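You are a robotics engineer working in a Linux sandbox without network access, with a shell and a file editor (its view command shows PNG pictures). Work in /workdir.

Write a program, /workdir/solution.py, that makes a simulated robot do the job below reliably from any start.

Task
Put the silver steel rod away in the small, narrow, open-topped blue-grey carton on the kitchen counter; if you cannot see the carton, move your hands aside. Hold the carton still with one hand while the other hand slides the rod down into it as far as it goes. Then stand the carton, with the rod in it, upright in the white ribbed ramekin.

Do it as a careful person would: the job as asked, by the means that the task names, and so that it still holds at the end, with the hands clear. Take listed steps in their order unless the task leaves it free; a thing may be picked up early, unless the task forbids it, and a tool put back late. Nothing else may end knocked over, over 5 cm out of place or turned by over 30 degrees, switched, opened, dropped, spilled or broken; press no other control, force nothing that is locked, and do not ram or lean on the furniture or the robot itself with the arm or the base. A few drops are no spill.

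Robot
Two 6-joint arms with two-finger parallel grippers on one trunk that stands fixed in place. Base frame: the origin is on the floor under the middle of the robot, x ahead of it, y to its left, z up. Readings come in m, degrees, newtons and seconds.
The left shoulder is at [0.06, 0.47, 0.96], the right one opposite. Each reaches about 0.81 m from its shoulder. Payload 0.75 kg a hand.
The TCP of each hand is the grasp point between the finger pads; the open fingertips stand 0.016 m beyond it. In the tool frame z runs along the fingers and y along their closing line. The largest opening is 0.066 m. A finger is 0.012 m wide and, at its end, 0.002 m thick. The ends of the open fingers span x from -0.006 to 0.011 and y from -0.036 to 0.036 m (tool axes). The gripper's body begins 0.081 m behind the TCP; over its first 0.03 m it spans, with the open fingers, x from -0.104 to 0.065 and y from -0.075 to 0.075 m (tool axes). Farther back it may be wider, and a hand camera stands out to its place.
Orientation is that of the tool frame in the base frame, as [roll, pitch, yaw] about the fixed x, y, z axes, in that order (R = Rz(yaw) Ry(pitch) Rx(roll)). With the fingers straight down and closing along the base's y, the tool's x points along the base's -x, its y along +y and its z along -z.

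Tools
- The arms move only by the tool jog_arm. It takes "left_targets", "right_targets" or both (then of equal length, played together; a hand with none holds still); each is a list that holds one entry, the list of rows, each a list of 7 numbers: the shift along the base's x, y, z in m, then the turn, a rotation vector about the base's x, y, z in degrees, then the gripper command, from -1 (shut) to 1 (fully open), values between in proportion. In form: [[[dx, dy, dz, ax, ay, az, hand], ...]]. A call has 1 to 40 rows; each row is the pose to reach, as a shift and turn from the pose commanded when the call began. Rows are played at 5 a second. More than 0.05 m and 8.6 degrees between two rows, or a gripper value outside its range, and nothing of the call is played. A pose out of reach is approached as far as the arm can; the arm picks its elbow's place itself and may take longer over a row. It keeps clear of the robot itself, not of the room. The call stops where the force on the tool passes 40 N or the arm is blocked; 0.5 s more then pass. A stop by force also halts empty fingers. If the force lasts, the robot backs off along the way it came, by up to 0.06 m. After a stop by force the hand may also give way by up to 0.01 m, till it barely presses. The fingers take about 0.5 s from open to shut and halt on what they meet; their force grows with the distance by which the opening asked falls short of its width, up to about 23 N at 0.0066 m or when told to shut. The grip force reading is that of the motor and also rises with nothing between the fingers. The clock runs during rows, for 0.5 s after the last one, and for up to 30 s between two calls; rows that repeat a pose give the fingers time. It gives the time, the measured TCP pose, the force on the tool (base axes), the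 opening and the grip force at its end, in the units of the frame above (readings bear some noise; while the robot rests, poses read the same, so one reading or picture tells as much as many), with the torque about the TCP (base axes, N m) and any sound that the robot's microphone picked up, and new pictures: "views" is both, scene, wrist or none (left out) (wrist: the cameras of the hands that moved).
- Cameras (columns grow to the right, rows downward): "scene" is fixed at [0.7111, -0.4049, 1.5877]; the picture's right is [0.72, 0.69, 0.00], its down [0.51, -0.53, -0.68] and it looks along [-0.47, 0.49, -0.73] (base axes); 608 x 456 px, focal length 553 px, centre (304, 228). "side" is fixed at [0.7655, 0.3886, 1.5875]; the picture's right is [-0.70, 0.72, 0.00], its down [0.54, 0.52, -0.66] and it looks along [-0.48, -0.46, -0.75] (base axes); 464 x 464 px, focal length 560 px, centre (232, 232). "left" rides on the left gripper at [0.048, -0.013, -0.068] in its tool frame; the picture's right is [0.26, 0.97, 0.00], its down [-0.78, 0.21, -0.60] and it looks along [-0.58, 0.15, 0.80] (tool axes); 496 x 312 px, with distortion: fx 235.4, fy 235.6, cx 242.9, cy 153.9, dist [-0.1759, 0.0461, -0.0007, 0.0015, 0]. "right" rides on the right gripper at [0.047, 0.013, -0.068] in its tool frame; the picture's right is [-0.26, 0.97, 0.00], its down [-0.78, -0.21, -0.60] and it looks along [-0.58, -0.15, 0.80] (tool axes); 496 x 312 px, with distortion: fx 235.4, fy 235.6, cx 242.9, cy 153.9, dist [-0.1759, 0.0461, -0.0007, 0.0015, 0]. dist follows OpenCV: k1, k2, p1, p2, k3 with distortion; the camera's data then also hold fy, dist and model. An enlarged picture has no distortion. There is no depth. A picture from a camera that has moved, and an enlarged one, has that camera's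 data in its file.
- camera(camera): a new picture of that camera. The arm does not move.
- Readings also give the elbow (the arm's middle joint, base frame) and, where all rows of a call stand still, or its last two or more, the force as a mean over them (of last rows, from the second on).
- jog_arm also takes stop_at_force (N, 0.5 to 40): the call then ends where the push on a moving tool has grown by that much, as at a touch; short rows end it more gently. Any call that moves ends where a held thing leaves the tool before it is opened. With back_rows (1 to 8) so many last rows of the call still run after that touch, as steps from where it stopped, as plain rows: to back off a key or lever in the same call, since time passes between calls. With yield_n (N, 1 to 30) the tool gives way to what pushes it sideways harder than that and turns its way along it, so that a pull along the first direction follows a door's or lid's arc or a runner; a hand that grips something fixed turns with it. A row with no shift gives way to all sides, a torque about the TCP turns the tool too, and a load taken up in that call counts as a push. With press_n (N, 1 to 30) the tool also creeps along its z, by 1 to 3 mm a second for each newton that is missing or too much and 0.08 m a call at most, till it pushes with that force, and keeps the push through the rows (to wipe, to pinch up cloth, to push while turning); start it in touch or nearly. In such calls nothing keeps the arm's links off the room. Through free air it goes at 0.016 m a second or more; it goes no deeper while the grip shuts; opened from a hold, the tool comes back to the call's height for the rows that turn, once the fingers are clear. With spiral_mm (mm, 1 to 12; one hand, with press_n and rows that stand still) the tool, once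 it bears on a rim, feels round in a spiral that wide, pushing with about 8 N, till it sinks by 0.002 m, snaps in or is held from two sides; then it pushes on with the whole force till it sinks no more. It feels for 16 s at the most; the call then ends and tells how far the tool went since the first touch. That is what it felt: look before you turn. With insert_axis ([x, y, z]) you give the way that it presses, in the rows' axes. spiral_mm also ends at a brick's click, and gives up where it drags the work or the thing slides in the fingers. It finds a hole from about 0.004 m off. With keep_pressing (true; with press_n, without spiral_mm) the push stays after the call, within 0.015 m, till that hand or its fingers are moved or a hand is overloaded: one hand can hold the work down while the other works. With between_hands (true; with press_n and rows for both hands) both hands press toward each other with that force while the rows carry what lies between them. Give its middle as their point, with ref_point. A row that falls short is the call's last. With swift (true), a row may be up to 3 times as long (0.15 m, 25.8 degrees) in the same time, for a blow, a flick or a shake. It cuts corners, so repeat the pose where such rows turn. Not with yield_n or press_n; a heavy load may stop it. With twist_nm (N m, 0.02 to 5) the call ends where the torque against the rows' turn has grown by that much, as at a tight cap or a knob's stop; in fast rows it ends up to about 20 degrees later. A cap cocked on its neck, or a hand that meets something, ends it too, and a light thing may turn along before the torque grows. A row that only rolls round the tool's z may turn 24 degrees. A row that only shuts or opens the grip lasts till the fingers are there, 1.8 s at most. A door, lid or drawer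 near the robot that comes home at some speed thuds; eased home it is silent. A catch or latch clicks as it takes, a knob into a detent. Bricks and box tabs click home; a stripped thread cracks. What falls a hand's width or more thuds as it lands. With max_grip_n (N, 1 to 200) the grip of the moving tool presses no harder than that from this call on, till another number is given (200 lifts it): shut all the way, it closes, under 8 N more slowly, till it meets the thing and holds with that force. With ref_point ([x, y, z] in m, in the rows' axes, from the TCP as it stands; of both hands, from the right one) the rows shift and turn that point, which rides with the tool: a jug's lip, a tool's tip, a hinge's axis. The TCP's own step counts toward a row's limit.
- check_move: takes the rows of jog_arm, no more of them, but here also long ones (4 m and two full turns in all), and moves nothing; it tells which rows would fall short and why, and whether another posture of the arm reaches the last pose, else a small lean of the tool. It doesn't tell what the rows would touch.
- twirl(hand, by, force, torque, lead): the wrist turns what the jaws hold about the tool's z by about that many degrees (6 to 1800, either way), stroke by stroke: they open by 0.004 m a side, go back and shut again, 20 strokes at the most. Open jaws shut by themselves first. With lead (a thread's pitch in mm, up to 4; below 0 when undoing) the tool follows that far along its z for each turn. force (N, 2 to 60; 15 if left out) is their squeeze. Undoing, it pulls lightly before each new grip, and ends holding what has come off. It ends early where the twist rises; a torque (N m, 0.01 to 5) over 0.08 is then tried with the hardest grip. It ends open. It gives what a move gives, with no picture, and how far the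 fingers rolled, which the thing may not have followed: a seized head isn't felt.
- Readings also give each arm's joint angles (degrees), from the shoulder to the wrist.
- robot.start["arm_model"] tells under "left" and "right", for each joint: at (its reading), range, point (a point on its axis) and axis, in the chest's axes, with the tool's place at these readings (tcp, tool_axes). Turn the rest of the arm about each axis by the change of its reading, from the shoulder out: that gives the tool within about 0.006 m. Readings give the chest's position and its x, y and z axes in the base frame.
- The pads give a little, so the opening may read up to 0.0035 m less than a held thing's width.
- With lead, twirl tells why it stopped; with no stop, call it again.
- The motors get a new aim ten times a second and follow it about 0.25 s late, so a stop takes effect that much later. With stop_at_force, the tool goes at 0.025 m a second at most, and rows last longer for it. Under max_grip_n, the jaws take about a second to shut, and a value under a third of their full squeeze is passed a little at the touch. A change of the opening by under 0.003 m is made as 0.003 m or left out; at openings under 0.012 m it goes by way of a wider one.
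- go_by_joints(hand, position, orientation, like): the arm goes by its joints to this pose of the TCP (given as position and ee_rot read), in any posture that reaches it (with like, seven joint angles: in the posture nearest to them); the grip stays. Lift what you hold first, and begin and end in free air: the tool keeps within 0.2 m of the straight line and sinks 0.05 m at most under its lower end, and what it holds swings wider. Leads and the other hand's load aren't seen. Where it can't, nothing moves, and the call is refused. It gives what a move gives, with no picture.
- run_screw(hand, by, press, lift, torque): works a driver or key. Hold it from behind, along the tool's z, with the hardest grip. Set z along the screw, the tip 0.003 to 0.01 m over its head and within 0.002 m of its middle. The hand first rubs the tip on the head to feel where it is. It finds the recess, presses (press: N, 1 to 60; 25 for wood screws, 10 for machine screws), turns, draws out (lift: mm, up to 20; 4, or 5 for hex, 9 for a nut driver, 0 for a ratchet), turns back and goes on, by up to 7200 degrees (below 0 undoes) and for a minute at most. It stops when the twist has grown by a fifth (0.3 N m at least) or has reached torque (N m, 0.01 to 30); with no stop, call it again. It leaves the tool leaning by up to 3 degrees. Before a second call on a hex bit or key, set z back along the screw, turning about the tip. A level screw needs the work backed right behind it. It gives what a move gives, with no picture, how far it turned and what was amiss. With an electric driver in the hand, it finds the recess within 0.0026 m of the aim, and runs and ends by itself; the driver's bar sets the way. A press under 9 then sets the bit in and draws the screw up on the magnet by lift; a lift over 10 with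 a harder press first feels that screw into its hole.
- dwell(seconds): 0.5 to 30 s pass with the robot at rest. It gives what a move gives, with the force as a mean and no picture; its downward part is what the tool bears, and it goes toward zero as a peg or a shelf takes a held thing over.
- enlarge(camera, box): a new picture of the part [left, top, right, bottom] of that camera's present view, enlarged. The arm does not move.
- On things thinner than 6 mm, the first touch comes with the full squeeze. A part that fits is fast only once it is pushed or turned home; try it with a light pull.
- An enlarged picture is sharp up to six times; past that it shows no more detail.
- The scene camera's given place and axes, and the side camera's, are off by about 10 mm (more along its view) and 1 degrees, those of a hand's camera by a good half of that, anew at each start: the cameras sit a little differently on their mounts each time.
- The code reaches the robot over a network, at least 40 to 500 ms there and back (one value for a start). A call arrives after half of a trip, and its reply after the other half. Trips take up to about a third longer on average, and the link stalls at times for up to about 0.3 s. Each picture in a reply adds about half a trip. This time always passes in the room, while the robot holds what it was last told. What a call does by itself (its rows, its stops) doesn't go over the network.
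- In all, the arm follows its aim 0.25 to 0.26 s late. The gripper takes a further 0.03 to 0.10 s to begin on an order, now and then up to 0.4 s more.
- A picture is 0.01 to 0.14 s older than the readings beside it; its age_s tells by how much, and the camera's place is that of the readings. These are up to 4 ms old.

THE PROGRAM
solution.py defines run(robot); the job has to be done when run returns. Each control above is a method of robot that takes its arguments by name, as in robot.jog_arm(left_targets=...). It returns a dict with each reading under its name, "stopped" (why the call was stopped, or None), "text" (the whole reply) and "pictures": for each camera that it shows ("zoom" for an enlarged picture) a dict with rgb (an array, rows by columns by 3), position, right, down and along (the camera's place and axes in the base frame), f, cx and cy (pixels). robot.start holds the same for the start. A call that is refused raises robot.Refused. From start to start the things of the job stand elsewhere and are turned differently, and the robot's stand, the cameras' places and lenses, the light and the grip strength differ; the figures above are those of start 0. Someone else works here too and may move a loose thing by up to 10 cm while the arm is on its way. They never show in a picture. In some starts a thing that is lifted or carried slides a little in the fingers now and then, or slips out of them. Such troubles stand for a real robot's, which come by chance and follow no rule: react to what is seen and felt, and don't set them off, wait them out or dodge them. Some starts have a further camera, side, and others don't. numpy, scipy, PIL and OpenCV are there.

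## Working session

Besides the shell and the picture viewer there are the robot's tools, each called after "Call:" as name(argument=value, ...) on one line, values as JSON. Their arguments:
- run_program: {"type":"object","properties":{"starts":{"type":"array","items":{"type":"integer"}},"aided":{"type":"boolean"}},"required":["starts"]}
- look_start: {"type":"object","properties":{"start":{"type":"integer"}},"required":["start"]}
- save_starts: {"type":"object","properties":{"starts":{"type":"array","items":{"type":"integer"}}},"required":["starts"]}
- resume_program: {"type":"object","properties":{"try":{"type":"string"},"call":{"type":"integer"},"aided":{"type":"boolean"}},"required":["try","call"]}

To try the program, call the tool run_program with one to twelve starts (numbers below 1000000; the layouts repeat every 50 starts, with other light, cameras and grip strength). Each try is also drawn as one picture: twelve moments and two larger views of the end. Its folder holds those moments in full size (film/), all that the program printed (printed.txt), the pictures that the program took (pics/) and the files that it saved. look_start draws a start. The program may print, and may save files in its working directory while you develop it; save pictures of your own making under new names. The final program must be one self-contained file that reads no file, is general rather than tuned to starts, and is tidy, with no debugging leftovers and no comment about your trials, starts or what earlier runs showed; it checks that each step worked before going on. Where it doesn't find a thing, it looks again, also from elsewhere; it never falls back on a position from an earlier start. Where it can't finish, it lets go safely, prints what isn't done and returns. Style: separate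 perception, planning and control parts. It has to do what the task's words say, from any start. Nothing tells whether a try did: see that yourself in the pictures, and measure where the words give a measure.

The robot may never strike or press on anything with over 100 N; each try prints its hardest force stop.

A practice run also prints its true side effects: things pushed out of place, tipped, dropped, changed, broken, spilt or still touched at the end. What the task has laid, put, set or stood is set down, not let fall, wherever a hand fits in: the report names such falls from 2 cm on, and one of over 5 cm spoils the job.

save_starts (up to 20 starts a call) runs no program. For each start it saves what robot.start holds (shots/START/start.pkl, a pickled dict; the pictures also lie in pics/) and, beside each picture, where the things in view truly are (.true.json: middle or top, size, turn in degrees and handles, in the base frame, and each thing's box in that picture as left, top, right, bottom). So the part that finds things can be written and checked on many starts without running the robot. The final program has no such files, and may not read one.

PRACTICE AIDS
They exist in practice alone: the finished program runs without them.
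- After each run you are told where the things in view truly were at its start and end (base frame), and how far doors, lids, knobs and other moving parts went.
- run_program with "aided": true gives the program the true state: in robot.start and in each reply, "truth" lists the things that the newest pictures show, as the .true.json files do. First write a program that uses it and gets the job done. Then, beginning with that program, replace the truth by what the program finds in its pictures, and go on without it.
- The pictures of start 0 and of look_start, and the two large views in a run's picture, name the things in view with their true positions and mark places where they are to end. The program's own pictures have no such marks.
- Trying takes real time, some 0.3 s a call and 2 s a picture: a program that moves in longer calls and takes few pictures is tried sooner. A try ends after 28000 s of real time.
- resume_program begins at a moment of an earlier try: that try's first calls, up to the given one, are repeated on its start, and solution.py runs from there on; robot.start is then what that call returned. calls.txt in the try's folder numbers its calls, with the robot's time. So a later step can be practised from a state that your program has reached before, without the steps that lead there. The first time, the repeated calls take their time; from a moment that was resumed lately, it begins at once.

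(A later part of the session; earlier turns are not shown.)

View /workdir/view/a.png

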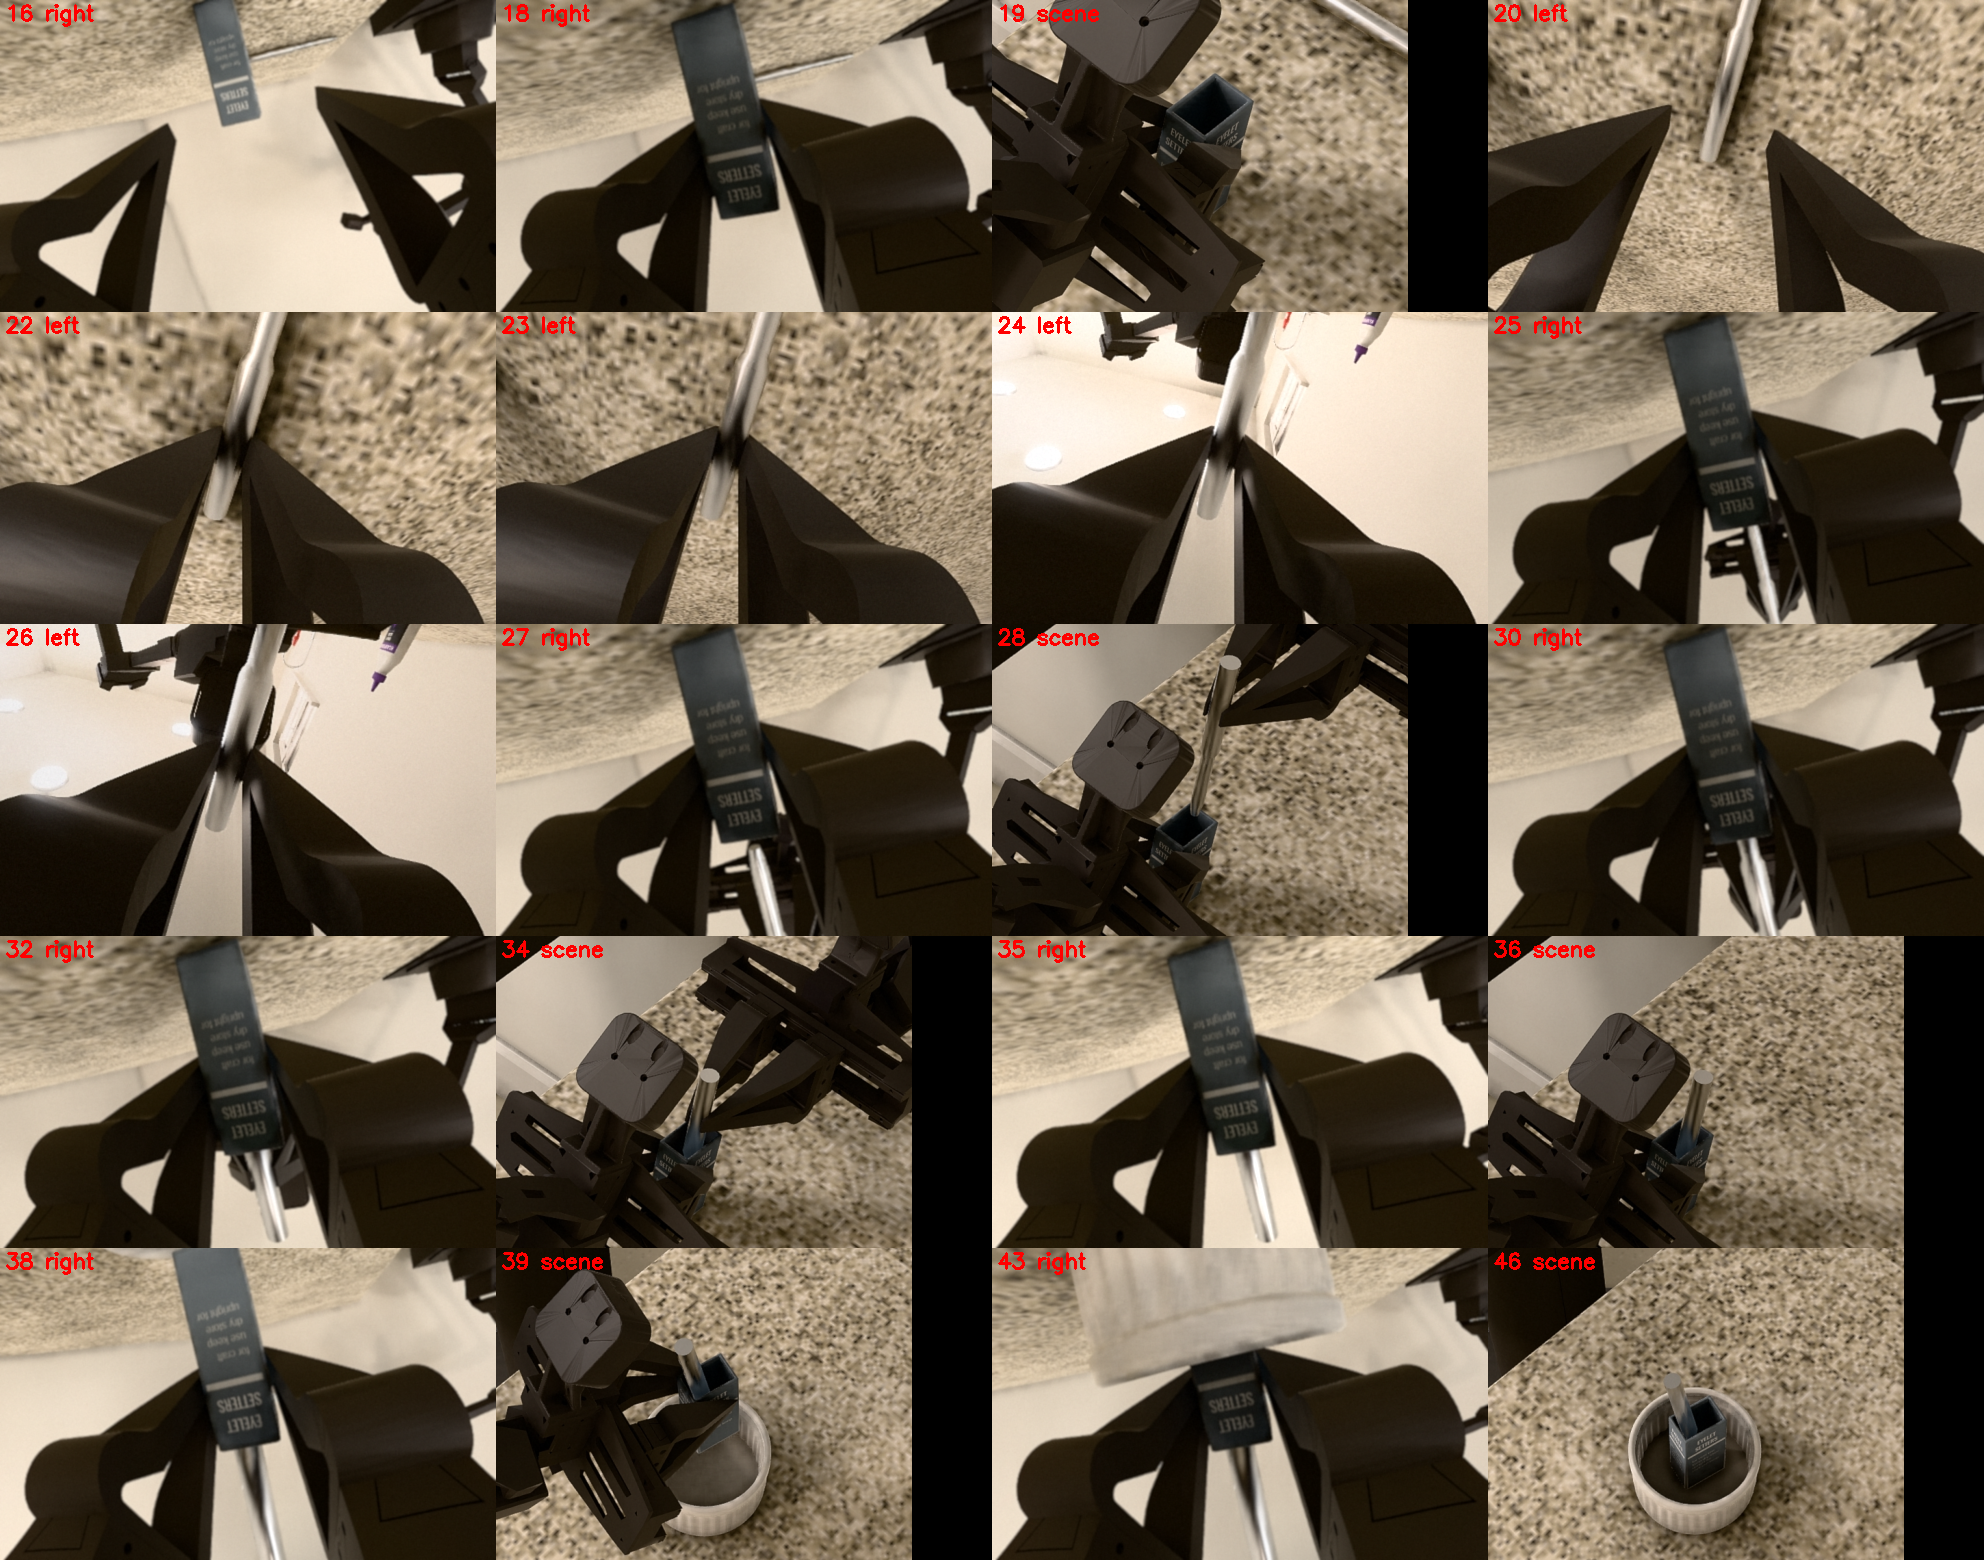

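```bash
cd /workdir; ls; ls src dev runs; wc -l src/* dev/*.py; cat src/p1_geometry.py
```

```text
dev
mk.py
pics
runs
sheet.py
shots
solution.py
src
start0
tab.py
view
dev:
devlog.py
e0.pkl
e4.pkl
e7.pkl
kin.py
m0.pkl
m4.pkl
m7.pkl
reg.py
showdbg.py
t1.py
t2.py
t3.py
t4.py
t5.py
t6.py
t7.py
task_a.py
vs.py

runs:
003_start0
004_start0
004_start4
004_start7
005_start0
005_start7
006_start24
006_start36

src:
p1_geometry.py
p2a_calib.py
p3_planning.py
p4_control.py
  171 src/p1_geometry.py
  172 src/p2a_calib.py
   18 src/p3_planning.py
  147 src/p4_control.py
   45 dev/devlog.py
   39 dev/kin.py
   77 dev/reg.py
    7 dev/showdbg.py
   11 dev/t1.py
   19 dev/t2.py
   32 dev/t3.py
   30 dev/t4.py
   14 dev/t5.py
   34 dev/t6.py
   35 dev/t7.py
   44 dev/task_a.py
    7 dev/vs.py
  902 total
"""Put the steel rod into its carton and stand the carton in the ramekin.

The arms' readings are off by some degrees, so the robot first calibrates itself: it matches
the counter's grain between the scene camera and the hand cameras. Things are then located by
fitting their shapes to the pictures. The right hand holds the carton, the left slides the rod
in, and the right carries both to the ramekin. After any mishap it looks again and replans.

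Poses are 4 x 4 matrices in the base frame; lengths are in metres.
"""
from dataclasses import dataclass, field

import cv2
import numpy as np
from scipy.optimize import least_squares
from scipy.spatial.distance import cdist
from scipy.spatial.transform import Rotation

# ======================================================================================
# Geometry and kinematics
# ======================================================================================

COUNTER_Z = 0.89
# Carton frame: origin in the middle of its base, x along its wide side, z toward its mouth.
CARTON_SIZE = np.array([0.032, 0.022, 0.070])
CARTON_WALL, CARTON_FLOOR = 0.003, 0.004
# Rod frame: origin at its blunt head, z toward its tapered tip.
ROD_LENGTH, ROD_RADIUS = 0.120, 0.0055
RAMEKIN_RADIUS, RAMEKIN_HEIGHT, RAMEKIN_FLOOR = 0.0445, 0.046, 0.011

HANDS = ("left", "right")
SHOULDER = {"left": np.array([0.06, 0.47, 0.96]), "right": np.array([0.06, -0.47, 0.96])}
UPPER_ARM, FOREARM, WRIST_TO_TCP = 0.3059, 0.3, 0.2
FINGERTIP, MAX_OPENING = 0.016, 0.066
WRIST_TO_TOOL = np.array([[0.0, 0, 1], [0, 1, 0], [-1, 0, 0]])
X, Y, UP = np.eye(3)


def unit(v):
    return v / np.linalg.norm(v, axis=-1, keepdims=True)


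def turn(axis, angle):
    """Rotation matrix about the x, y or z axis (0, 1 or 2), by an angle in radians."""
    i, j = (axis + 1) % 3, (axis + 2) % 3
    matrix = np.eye(3)
    matrix[i, i] = matrix[j, j] = np.cos(angle)
    matrix[j, i], matrix[i, j] = np.sin(angle), -np.sin(angle)
    return matrix


def frame(position=(0, 0, 0), axes=np.eye(3)):
    pose = np.eye(4)
    pose[:3, :3], pose[:3, 3] = axes, position
    return pose


def twist(steps):
    """Poses from steps of six numbers: a shift and a rotation vector."""
    steps = np.asarray(steps, float)
    poses = np.broadcast_to(np.eye(4), steps.shape[:-1] + (4, 4)).copy()
    poses[..., :3, :3] = Rotation.from_rotvec(steps[..., 3:]).as_matrix()
    poses[..., :3, 3] = steps[..., :3]
    return poses


def difference(start, end):
    """Shift and rotation vector, in base axes, that lead from one pose to another."""
    return end[:3, 3] - start[:3, 3], Rotation.from_matrix(end[:3, :3] @ start[:3, :3].T).as_rotvec()


def blend(start, end, share):
    shift, rotation = difference(start, end)
    axes = Rotation.from_rotvec(share * rotation).as_matrix() @ start[:3, :3]
    return frame(start[:3, 3] + share * shift, axes)


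def shifted(pose, shift):
    return frame(pose[:3, 3] + shift, pose[:3, :3])


def place(pose, points):
    """Points given in the frame of a pose, in base coordinates."""
    return np.asarray(points) @ pose[:3, :3].T + pose[:3, 3]


def heading_of(direction):
    return np.degrees(np.arctan2(direction[1], direction[0]))


def tilt_of(pose):
    return np.degrees(np.arccos(np.clip(pose[2, 2], -1, 1)))


def standing(position, yaw):
    return frame(position, turn(2, np.radians(yaw)))


def tool_pose(position, heading, pitch):
    """Fingers that point toward `heading`, `pitch` degrees below level, and close level."""
    return frame(position, turn(2, np.radians(heading)) @ turn(1, np.radians(pitch)) @ WRIST_TO_TOOL)


def forward(hand, joints):
    """Tool pose for the joints: base, shoulder, elbow, forearm roll, wrist pitch, wrist roll."""
    upper = turn(2, joints[0]) @ turn(1, joints[1])
    fore = upper @ turn(1, joints[2])
    wrist = fore @ turn(0, joints[3]) @ turn(1, joints[4]) @ turn(0, joints[5])
    position = SHOULDER[hand] + UPPER_ARM * upper[:, 0] + FOREARM * fore[:, 0] + WRIST_TO_TCP * wrist[:, 0]
    return frame(position, wrist @ WRIST_TO_TOOL)


def inverse(hand, pose):
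    """Joints for a tool pose, with the elbow up. Out of reach, the elbow comes out straight."""
    reach = pose[:3, 3] - WRIST_TO_TCP * pose[:3, 2] - SHOULDER[hand]
    span = np.linalg.norm(reach)
    base = np.arctan2(reach[1], reach[0])
    rise = np.arccos(np.clip((span ** 2 + UPPER_ARM ** 2 - FOREARM ** 2) / (2 * span * UPPER_ARM), -1, 1))
    shoulder = -np.arcsin(reach[2] / span) - rise
    elbow = np.arccos(np.clip((span ** 2 - UPPER_ARM ** 2 - FOREARM ** 2) / (2 * UPPER_ARM * FOREARM), -1, 1))
    m = (turn(2, base) @ turn(1, shoulder + elbow)).T @ pose[:3, :3] @ WRIST_TO_TOOL.T
    return np.array([base, shoulder, elbow, np.arctan2(m[1, 0], -m[2, 0]),
                     np.arccos(np.clip(m[0, 0], -1, 1)), np.arctan2(m[0, 1], m[0, 2])])


def read_pose(reply, hand):
    axes = Rotation.from_euler("xyz", reply[f"{hand}_ee_rot"], degrees=True).as_matrix()
    return frame(reply[f"{hand}_position"], axes)


# Bodies are rows of (x, y, z, radius): balls that together cover a thing.

def balls(start, end, count):
    return np.linspace(start, end, count)


def placed(pose, body):
    return np.column_stack([place(pose, body[:, :3]), body[:, 3]])


def joined(*bodies):
    return np.vstack([np.zeros((0, 4))] + [body for body in bodies if body is not None])


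CARTON_BODY = joined(*(balls([x, 0, 0.012, 0.012], [x, 0, 0.060, 0.012], 5) for x in (-0.006, 0.006)))
ROD_BODY = balls([0, 0, ROD_RADIUS, ROD_RADIUS], [0, 0, ROD_LENGTH - ROD_RADIUS, ROD_RADIUS], 12)
RAMEKIN_BODY = np.array([[0.040 * np.cos(a), 0.040 * np.sin(a), z, 0.006]
                         for a in np.radians(np.arange(0, 360, 15)) for z in (0.022, 0.040)])
PALM_BODY = joined(balls([0, -0.055, -0.100, 0.025], [0, 0.055, -0.100, 0.025], 5),
                   balls([-0.045, 0, -0.115, 0.025], [-0.080, 0, -0.098, 0.029], 2),
                   balls([0.030, 0, -0.100, 0.022], [0.050, 0, -0.078, 0.022], 2),
                   balls([0, 0, -0.135, 0.038], [0, 0, -0.200, 0.040], 3))


def arm_body(hand, joints, opening):
    """The gripper and forearm in base coordinates; the two fingertips come first."""
    tool = forward(hand, joints)
    fingers = np.stack([balls([0, side * (opening / 2 + 0.001), 0.011, 0.005],
                              [0, side * (opening / 2 + 0.018), -0.068, 0.020], 6) for side in (-1, 1)], 1)
    elbow = SHOULDER[hand] + UPPER_ARM * (turn(2, joints[0]) @ turn(1, joints[1]))[:, 0]
    wrist = place(tool, -WRIST_TO_TCP * UP)
    return joined(placed(tool, joined(fingers.reshape(-1, 4), PALM_BODY)),
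                  balls([*wrist, 0.04], [*elbow, 0.04], 7)[1:])


def gap(body, others):
    """Least distance between the surfaces of two bodies."""
    if not len(others):
        return np.inf
    return (cdist(body[:, :3], others[:, :3]) - body[:, 3:] - others[:, 3]).min()
```

```bash
cd /workdir; cat src/p2a_calib.py src/p3_planning.py
```

```text
# ======================================================================================
# Perception: pictures and self-calibration
# ======================================================================================

class View:
    """A picture and its camera, whose frame has x to the right, y down and z along the view."""

    def __init__(self, picture, name):
        self.name = name
        self.rgb = picture["rgb"]
        self.focal = np.array([picture["f"], picture.get("fy", picture["f"])])
        self.centre = np.array([picture["cx"], picture["cy"]]) - 0.5
        self.distortion = np.array(picture.get("dist", np.zeros(5)), float)
        axes = np.column_stack([picture["right"], picture["down"], picture["along"]])
        self.told = frame(picture["position"], Rotation.from_matrix(axes).as_matrix())
        self.pose = self.told
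        self.joints = None
        self.hidden_by = joined()

    def local(self, points):
        return (points - self.pose[:3, 3]) @ self.pose[:3, :3]

    def project(self, points):
        local = self.local(points)
        depth = np.maximum(local[..., 2], 1e-3)
        x, y = local[..., 0] / depth, local[..., 1] / depth
        if self.distortion.any():
            k1, k2, p1, p2, _ = self.distortion
            r2 = np.minimum(x * x + y * y, 4)
            radial = 1 + k1 * r2 + k2 * r2 * r2
            x, y = (x * radial + 2 * p1 * x * y + p2 * (r2 + 2 * x * x),
                    y * radial + 2 * p2 * x * y + p1 * (r2 + 2 * y * y))
        return np.stack([x, y], -1) * self.focal + self.centre

    def rays(self, pixels):
        """Unit directions, in the camera's frame, through the pixels."""
        matrix = np.array([[self.focal[0], 0, self.centre[0]], [0, self.focal[1], self.centre[1]], [0, 0, 1]])
        flat = cv2.undistortPoints(np.asarray(pixels, float).reshape(-1, 1, 2), matrix, self.distortion)[:, 0]
        return unit(np.column_stack([flat, np.ones(len(flat))]))

    def inside(self, pixels, margin=1):
        size = np.array(self.rgb.shape[1::-1])
        return ((pixels >= margin) & (pixels <= size - 1 - margin)).all(-1)


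def on_plane(camera, rays, height=COUNTER_Z):
    """Where rays of a camera meet a level plane."""
    directions = rays @ camera[:3, :3].T
    return camera[:3, 3] + directions * ((height - camera[2, 3]) / directions[:, 2])[:, None]


def sample(image, pixels):
    """Interpolated values of an image at an array of pixel positions."""
    flat = pixels.reshape(-1, pixels.shape[-2], 2).astype(np.float32)
    values = [cv2.remap(image, part, None, cv2.INTER_LINEAR, borderMode=cv2.BORDER_REPLICATE)
              for part in np.array_split(flat, len(flat) // 30000 + 1)]
    return np.concatenate(values).reshape(pixels.shape[:-1] + image.shape[2:])


def blur(image, sigma):
    return cv2.GaussianBlur(image, (0, 0), sigma)


def brightness(rgb):
    return np.log(cv2.cvtColor(rgb, cv2.COLOR_RGB2GRAY).astype(np.float32) + 10)


MAP_STEP = 0.001
MAP_POINTS = np.stack(np.meshgrid(np.arange(0.2, 0.95, MAP_STEP), np.arange(-0.65, 0.6, MAP_STEP),
                                  [COUNTER_Z], indexing="ij"), -1)[:, :, 0].astype(np.float32)


def grain_map(view):
    """The counter's grain as seen from straight above, and where the view shows any."""
    pixels = view.project(MAP_POINTS)
    top = sample(brightness(view.rgb), pixels)
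    seen = view.inside(pixels) & (top > np.log(50))
    grain = blur(top, 1.2) - blur(top, 4)
    return seen * grain / (np.sqrt(blur(grain * grain, 6)) + 0.01), seen


def match_grain(view, reference, search, half=14):
    """Pairs of counter points: where the view puts a patch of grain and where the reference has it."""
    grain, seen = grain_map(view)
    usable = cv2.erode(seen.astype(np.uint8), np.ones((2 * half + 1,) * 2, np.uint8)) & reference[1]
    wide = half + search
    cells = np.argwhere(usable[wide:-wide:20, wide:-wide:20]) * 20 + wide
    distance = np.linalg.norm(MAP_POINTS[tuple(cells.T)] - view.pose[:3, 3], axis=1)
    pairs = []
    for i, j in cells[np.argsort(distance)[:250]]:
        fit = cv2.matchTemplate(reference[0][i - wide:i + wide + 1, j - wide:j + wide + 1],
                                grain[i - half:i + half + 1, j - half:j + half + 1], cv2.TM_CCOEFF_NORMED)
        _, best, _, (col, row) = cv2.minMaxLoc(fit)
        if best > 0.4 and 0 < row < 2 * search and 0 < col < 2 * search:
            fine = [0.5 * (a - b) / (a - 2 * best + b - 1e-9)
                    for a, b in (fit[[row - 1, row + 1], col], fit[row, [col - 1, col + 1]])]
            shift = MAP_STEP * np.array([row + fine[0] - search, col + fine[1] - search, 0])
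            pairs.append([MAP_POINTS[i, j], MAP_POINTS[i, j] + shift])
    return np.array(pairs).reshape(-1, 2, 3)


def register(view, reference):
    """Rays of the view and the points of the reference that they show, or None."""
    for search, tolerance in ((55, 2.5), (8, 1.2), (4, 1.0)):
        pairs = match_grain(view, reference, search)
        if len(pairs) < 8:
            return None
        _, agree = cv2.findHomography(*(pairs[:, k, :2] / MAP_STEP for k in (0, 1)), cv2.RANSAC,
                                      tolerance, maxIters=5000)
        pairs = pairs[agree[:, 0] > 0]
        if len(pairs) < 8:
            return None
        rays, points = unit(view.local(pairs[:, 0])), pairs[:, 1]

        def misfit(step):
            miss = on_plane(view.pose @ twist(step), rays) - points
            return np.r_[miss[:, :2].ravel() / MAP_STEP, 20 * step[:3], 5 * step[3:]]

        view.pose = view.pose @ twist(least_squares(misfit, np.zeros(6), loss="soft_l1").x)
    if len(pairs) < 30:
        return None
    some = np.linspace(0, len(rays) - 1, min(len(rays), 50)).astype(int)
    return rays[some], points[some]


class Calibration:
    """The errors of the scene camera's pose and of each arm's joint zeros and camera mount."""

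    SCENE_SPREAD = [0.010] * 3 + [0.012] * 3
    ARM_SPREAD = [0.015, 0.01, 0.01, 0.05, 0.05, 0.05] + [0.006] * 6
    SPREAD = np.array(SCENE_SPREAD + 2 * ARM_SPREAD)
    FIRST = {"left": 6, "right": 18}
    RAY_NOISE = 0.004

    def __init__(self):
        self.errors = np.zeros(len(self.SPREAD))
        self.matches = []

    def joint_errors(self, hand):
        return self.errors[self.FIRST[hand]:][:6]

    def camera_pose(self, view):
        if view.joints is None:
            return view.told @ twist(self.errors[:6])
        mount = np.linalg.solve(forward(view.name, view.joints), view.told)
        mount = mount @ twist(self.errors[self.FIRST[view.name] + 6:][:6])
        return forward(view.name, view.joints + self.joint_errors(view.name)) @ mount

    def learn(self, scene, views):
        """Match hand views to a scene view and fit all errors to every match so far."""
        reference = grain_map(scene)
        for view in views:
            match = register(view, reference)
            if match is not None:
                self.matches.append((view, match[0], unit(scene.local(match[1]))))

        def misfit(errors):
            self.errors = errors
            scene_pose, misses = self.camera_pose(scene), [errors / self.SPREAD]
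            for view, rays, scene_rays in self.matches:
                seen = place(np.linalg.inv(self.camera_pose(view)), on_plane(scene_pose, scene_rays))
                misses.append((unit(seen) - rays).ravel() / self.RAY_NOISE)
            return np.concatenate(misses)

        self.errors = least_squares(misfit, self.errors, x_scale=self.SPREAD).x
        for view in [scene, *views]:
            view.pose = self.camera_pose(view)

    def matched(self, hand):
        return sum(view.name == hand for view, _, _ in self.matches)


# ======================================================================================
# Planning
# ======================================================================================

MIRROR = {"right": np.ones(6), "left": np.array([-1, 1, 1, -1, 1, -1])}
PARKED = {"left": np.radians([-5, -104, 88, 0, 106, 0]), "right": np.radians([-35, -104, 88, 0, 106, 0])}
# Right-arm postures that look down on the work area and between them turn every joint.
SURVEY = np.radians([[42, -76, 72, 0, 94, 42], [29, -51, 50, 52, 68, 130], [36, -66, 75, 58, 58, 35],
                     [61, -66, 60, -30, 96, -2], [62, -50, 48, -48, 76, -125], [27, -52, 42, 27, 84, -150]])


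def straight(hand, start, end):
    """Joint positions along a straight move of the tool."""
    shift, rotation = difference(start, end)
    count = int(max(np.linalg.norm(shift) / 0.02, np.linalg.norm(rotation) / 0.15)) + 1
    return [inverse(hand, blend(start, end, (k + 1) / count)) for k in range(count)]
```

```bash
cd /workdir; cat src/p4_control.py dev/task_a.py dev/devlog.py
```

```text
# ======================================================================================
# Control
# ======================================================================================

class Mishap(Exception):
    """A step did not work out; the robot has to look again and replan."""


# Largest step from one row to the next: metres at the TCP, radians at any joint.
FAST, GENTLE, SLOW = (0.035, 0.12), (0.016, 0.07), (0.005, 0.03)


class Arm:
    """Moves one arm to true, calibrated poses and makes up for the friction in its joints."""

    DEAD_BAND = np.radians([0.18, 0.95, 0.45, 0.28, 0.40, 0.32])
    REVERSAL = np.radians(0.06)

    def __init__(self, rig, hand):
        self.rig, self.hand = rig, hand
        self.lead = np.zeros(6)  # where each joint's command lies in its dead band, -1 to 1
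        self.grip = 1.0
        self.load = None  # body of the held thing, in the tool frame

    @property
    def read_joints(self):
        return inverse(self.hand, read_pose(self.rig.reply, self.hand))

    @property
    def joints(self):
        return self.read_joints + self.rig.calibration.joint_errors(self.hand)

    @property
    def pose(self):
        return forward(self.hand, self.joints)

    @property
    def width(self):
        return self.rig.reply[f"{self.hand}_gripper_width"]

    def body(self):
        return arm_body(self.hand, self.joints, self.width)

    def jog(self, rows, **options):
        rows = [[float(value) for value in [*row, self.grip]] for row in rows]
        return self.rig.call("jog_arm", **{f"{self.hand}_targets": [rows]}, **options)

    def follow(self, path, pace):
        """Pass through a list of joint positions."""
        corners = [self.joints, *path]
        tools = np.array([forward(self.hand, joints)[:3, 3] for joints in corners])
        lengths = np.maximum(np.linalg.norm(np.diff(tools, axis=0), axis=1) / pace[0],
                             np.abs(np.diff(corners, axis=0)).max(1) / pace[1])
        marks = np.r_[0, np.cumsum(lengths + 1e-9)]
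        share = np.linspace(0, 1, int(1.3 * marks[-1]) + 3)[1:]
        share = (share + (1 - np.cos(np.pi * share)) / 2) / 2
        steps = np.column_stack([np.interp(share * marks[-1], marks, joint) for joint in np.transpose(corners)])
        steps -= self.rig.calibration.joint_errors(self.hand)
        for part in np.array_split(steps, len(steps) // 30 + 1):
            self.play(part)

    def play(self, steps):
        last = self.read_joints
        first = before = forward(self.hand, last + self.DEAD_BAND * self.lead)
        rows = []
        for joints in steps:
            self.lead = np.clip(self.lead + (joints - last) / self.REVERSAL, -1, 1)
            command = forward(self.hand, joints + self.DEAD_BAND * self.lead)
            shift, rotation = difference(before, command)
            parts = int(max(np.linalg.norm(shift) / 0.048, np.linalg.norm(rotation) / 0.145)) + 1
            for part in range(parts):
                shift, rotation = difference(first, blend(before, command, (part + 1) / parts))
                rows.append([*shift, *np.degrees(rotation)])
            last, before = joints, command
        if len(rows) > 40:
            raise Mishap(f"the {self.hand} arm is far from its path")
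        stopped = self.jog(rows)["stopped"]
        if stopped:
            self.lead = np.zeros(6)
            raise Mishap(f"the {self.hand} arm was stopped: {stopped}")

    def slide(self, pose, pace=GENTLE):
        """Move in a straight line."""
        self.follow(straight(self.hand, self.pose, pose), pace)

    def settle(self, pose, tolerance=0.001, point=(0, 0, 0), tries=5):
        """Correct the pose until a point of the tool frame is within the tolerance of its place."""
        for _ in range(tries):
            miss = np.linalg.norm(place(self.pose, point) - place(pose, point))
            if miss < tolerance and np.linalg.norm(difference(self.pose, pose)[1]) < 12 * tolerance:
                return
            self.follow([inverse(self.hand, pose)], SLOW)

    def open(self, width=MAX_OPENING):
        self.grip, self.load = 2 * width / MAX_OPENING - 1, None
        self.jog(np.zeros((2, 6)))

    def close(self, force):
        """Shut the fingers and return the width at which they came to rest."""
        self.grip = -1.0
        self.jog(np.zeros((3, 6)), max_grip_n=force)
        return self.width


class Rig:
    """The robot: its latest readings, its arms and its calibrated cameras."""

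    def __init__(self, robot):
        self.robot, self.reply = robot, robot.start
        self.calibration = Calibration()
        self.arms = {hand: Arm(self, hand) for hand in HANDS}
        self.wide = {name: View(picture, name) for name, picture in robot.start["pictures"].items()}
        self.mounts = {hand: np.linalg.solve(read_pose(robot.start, hand), self.wide[hand].told) for hand in HANDS}

    def call(self, tool, **arguments):
        try:
            reply = getattr(self.robot, tool)(**arguments)
        except self.robot.Refused as refusal:
            raise Mishap(f"{tool} was refused: {refusal}") from refusal
        if "left_position" in reply:
            self.reply = reply
        return reply

    def calibrated(self, view):
        if view.name in HANDS:
            view.joints = inverse(view.name, view.told @ np.linalg.inv(self.mounts[view.name]))
        view.pose = self.calibration.camera_pose(view)
        view.hidden_by = joined(*(arm.body() for hand, arm in self.arms.items() if hand != view.name))
        return view

    def view(self, camera):
        return self.calibrated(View(self.call("camera", camera=camera)["pictures"][camera], camera))

    def zoom(self, points, margin=0.02):
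        """An enlarged scene view of some points, or None where the camera does not cover them."""
        wide = self.calibrated(self.wide["scene"])
        pixels = wide.project(points)
        if not wide.inside(pixels.mean(0)):
            return None
        size = np.array(wide.rgb.shape[1::-1])
        border = margin * wide.focal[0] / wide.local(points.mean(0))[2]
        half = size * np.clip(((np.ptp(pixels, axis=0) / 2 + border) / size).max(), 1 / 12, 1 / 2)
        middle = np.clip((pixels.min(0) + pixels.max(0)) / 2, half, size - half)
        box = [int(round(value)) for value in (*(middle - half), *(middle + half))]
        return self.calibrated(View(self.call("enlarge", camera="scene", box=box)["pictures"]["zoom"], "scene"))


def run(robot):
    rig = Rig(robot); L, R = rig.arms['left'], rig.arms['right']
    for a in (L, R): a.follow([PARKED[a.hand]], FAST)
    scene = rig.view('scene'); views = []
    for a in (L, R):
        for q in SURVEY * MIRROR[a.hand]:
            a.follow([q], FAST); views.append(rig.view(a.hand))
        a.follow([SURVEY[0] * MIRROR[a.hand], PARKED[a.hand]], FAST)
    rig.calibration.learn(scene, views)
    print([rig.calibration.matched(h) for h in HANDS])
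    dbg(rig.calibration.errors)
    tr = {t['name']: t for t in robot.start['truth']}
    rod = np.array(tr['eyelet setter']['centre']); c = np.array(tr['open eyelet setter carton']['centre']); yaw = tr['open eyelet setter carton']['yaw'] % 180
    ram = np.array(tr['ramekin']['centre'])
    rig.zoom(rod + np.array([[-.06, 0, 0], [.06, 0, 0]])); rig.zoom(c + np.array([[0, 0, -.035], [0, 0, .035]])); rig.zoom(ram + np.array([[-.045, -.045, 0], [.045, .045, 0], [-.045, .045, 0], [.045, -.045, 0]]))
    if MODE == 'survey': return
    G = tool_pose([c[0], c[1], 0.94], yaw, 25); P = shifted(G, -0.06 * G[:3, 2])
    R.follow([inverse('right', shifted(P, 0.08 * UP))], FAST); R.slide(P); R.settle(P, 0.002); rig.view('right')
    R.slide(G, SLOW); R.settle(G); rig.view('right')
    dbg('carton width', R.close(14), R.pose[:3, 3]); rig.view('right'); rig.zoom(c + np.array([[0, 0, -.035], [0, 0, .035]])); dbg(rig.last['truth'])
    held = R.pose
    H = tool_pose([rod[0] + 0.06 - 0.028, rod[1], COUNTER_Z + FINGERTIP + 0.001], 0, 90)
    L.open(0.04); L.follow([inverse('left', shifted(H, 0.08 * UP))], FAST); L.slide(shifted(H, 0.03 * UP)); L.settle(shifted(H, 0.03 * UP), 0.002); rig.view('left')
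    L.slide(shifted(H, 0.008 * UP), SLOW); L.slide(H, SLOW); L.settle(H); rig.view('left')
    dbg('rod width', L.close(200), L.pose[:3, 3], rig.reply['left_gripper_force']); rig.view('left'); dbg(rig.last['truth'])
    L.slide(shifted(H, 0.04 * UP), GENTLE); rig.view('left'); dbg(rig.last['truth'])
    head = max(yaw - 180, -100)
    I = tool_pose([c[0], c[1], 0.96 + 0.092 + 0.010], head, 0); I = shifted(I, -0.0115 * I[:3, 2])
    J = shifted(I, -0.06 * I[:3, 2] + 0.02 * UP)
    L.follow([inverse('left', J)], GENTLE); rig.view('left'); rig.view('right'); dbg(rig.last['truth'])
    box = c + np.array([[0, 0, -.035], [0, 0, .17]])
    L.slide(shifted(I, 0.01 * UP)); L.slide(I, SLOW); L.settle(I, point=(0.092, 0, 0.0115)); rig.view('left'); rig.view('right'); rig.zoom(box); dbg(rig.last['truth'])
    for d in (0.02, 0.045, 0.068, 0.080):
        L.slide(shifted(I, -d * UP), SLOW); rig.view('right'); dbg(R.pose[:3, 3], rig.last['truth'])
    rig.view('left'); rig.zoom(box)
    L.open(0.04); L.slide(shifted(L.pose, -0.06 * I[:3, 2] + 0.02 * UP)); L.follow([SURVEY[0] * MIRROR['left'], PARKED['left']], FAST)
    rig.view('right'); rig.zoom(box); dbg(rig.last['truth'])
    R.slide(shifted(held, 0.065 * UP)); rig.view('right'); dbg(rig.last['truth'])
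    D = tool_pose([ram[0], ram[1], 0.951], 75, 25)
    R.slide(shifted(D, 0.054 * UP)); R.settle(shifted(D, 0.054 * UP), 0.002); rig.view('right'); box = ram + np.array([[0, 0, -.035], [0, 0, .17]]); rig.zoom(box, 0.05); dbg(rig.last['truth'])
    for d in (0.012, 0.004, -0.002, -0.006):
        R.slide(shifted(D, d * UP), SLOW); rig.view('right'); dbg(rig.last['truth'])
    R.open(0.03); R.open(0.055); rig.view('right')
    R.slide(shifted(D, -0.06 * D[:3, 2] + 0.02 * UP)); rig.view('right'); R.slide(shifted(R.pose, 0.08 * UP)); R.follow([PARKED['right']], FAST); rig.zoom(box, 0.05)


# ---- development logging (not part of the final program) ----
import pickle as _pk, time as _tm, traceback as _tb, builtins as _bi
_LOG = {'views': [], 'notes': []}
_RIG = []
def dbg(*a):
    with open('dbg.txt', 'a') as f:
        _bi.print('%6.1f' % (_RIG[0].reply['time_s'] if _RIG else 0), *a, file=f)
def note(k, **v): _LOG['notes'].append((k, len(_LOG['views']), v))
np.set_printoptions(suppress=True, precision=4, linewidth=200)
_init = Rig.__init__
def _i(self, robot): _init(self, robot); _RIG.append(self)
Rig.__init__ = _i
_call = Rig.call
_N = [0]
def _c(self, tool, **a):
    r = _call(self, tool, **a); _N[0] += 1
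    self.last = r
    return r
Rig.call = _c
_cal = Rig.calibrated
def _cb(self, v):
    _cal(self, v)
    if not any(v is w for w in self.wide.values()):
        v.call = _N[0]; v.truth = self.last.get('truth'); v.tools = {h: a.pose for h, a in self.arms.items()}; v.widths = {h: a.width for h, a in self.arms.items()}
        _LOG['views'].append(v)
    return v
Rig.calibrated = _cb
_follow = Arm.follow
def _f(self, path, pace):
    try: _follow(self, path, pace)
    finally:
        s, r = difference(forward(self.hand, path[-1]), self.pose)
        dbg('  #%d' % _N[0], self.hand, 'at', self.pose[:3, 3], 'miss', (s * 1000).round(1), np.degrees(r).round(1), 'F', self.rig.reply[self.hand + '_ft_force'], 'w', self.width, 'q', np.degrees(self.joints).round())
Arm.follow = _f
_run = run
def run(robot):
    t = _tm.process_time()
    try: _run(robot)
    finally:
        _LOG['views'] = [{k: x for k, x in v.__dict__.items() if not k.startswith('_') and k not in ('features', 'blue', 'free')} for v in _LOG['views']]
        _LOG['errors'] = _RIG[0].calibration.errors if _RIG else None
        _LOG['truth'] = robot.start.get('truth')
        _pk.dump(_LOG, open('log.pkl', 'wb')); dbg('cpu', _tm.process_time() - t)
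```

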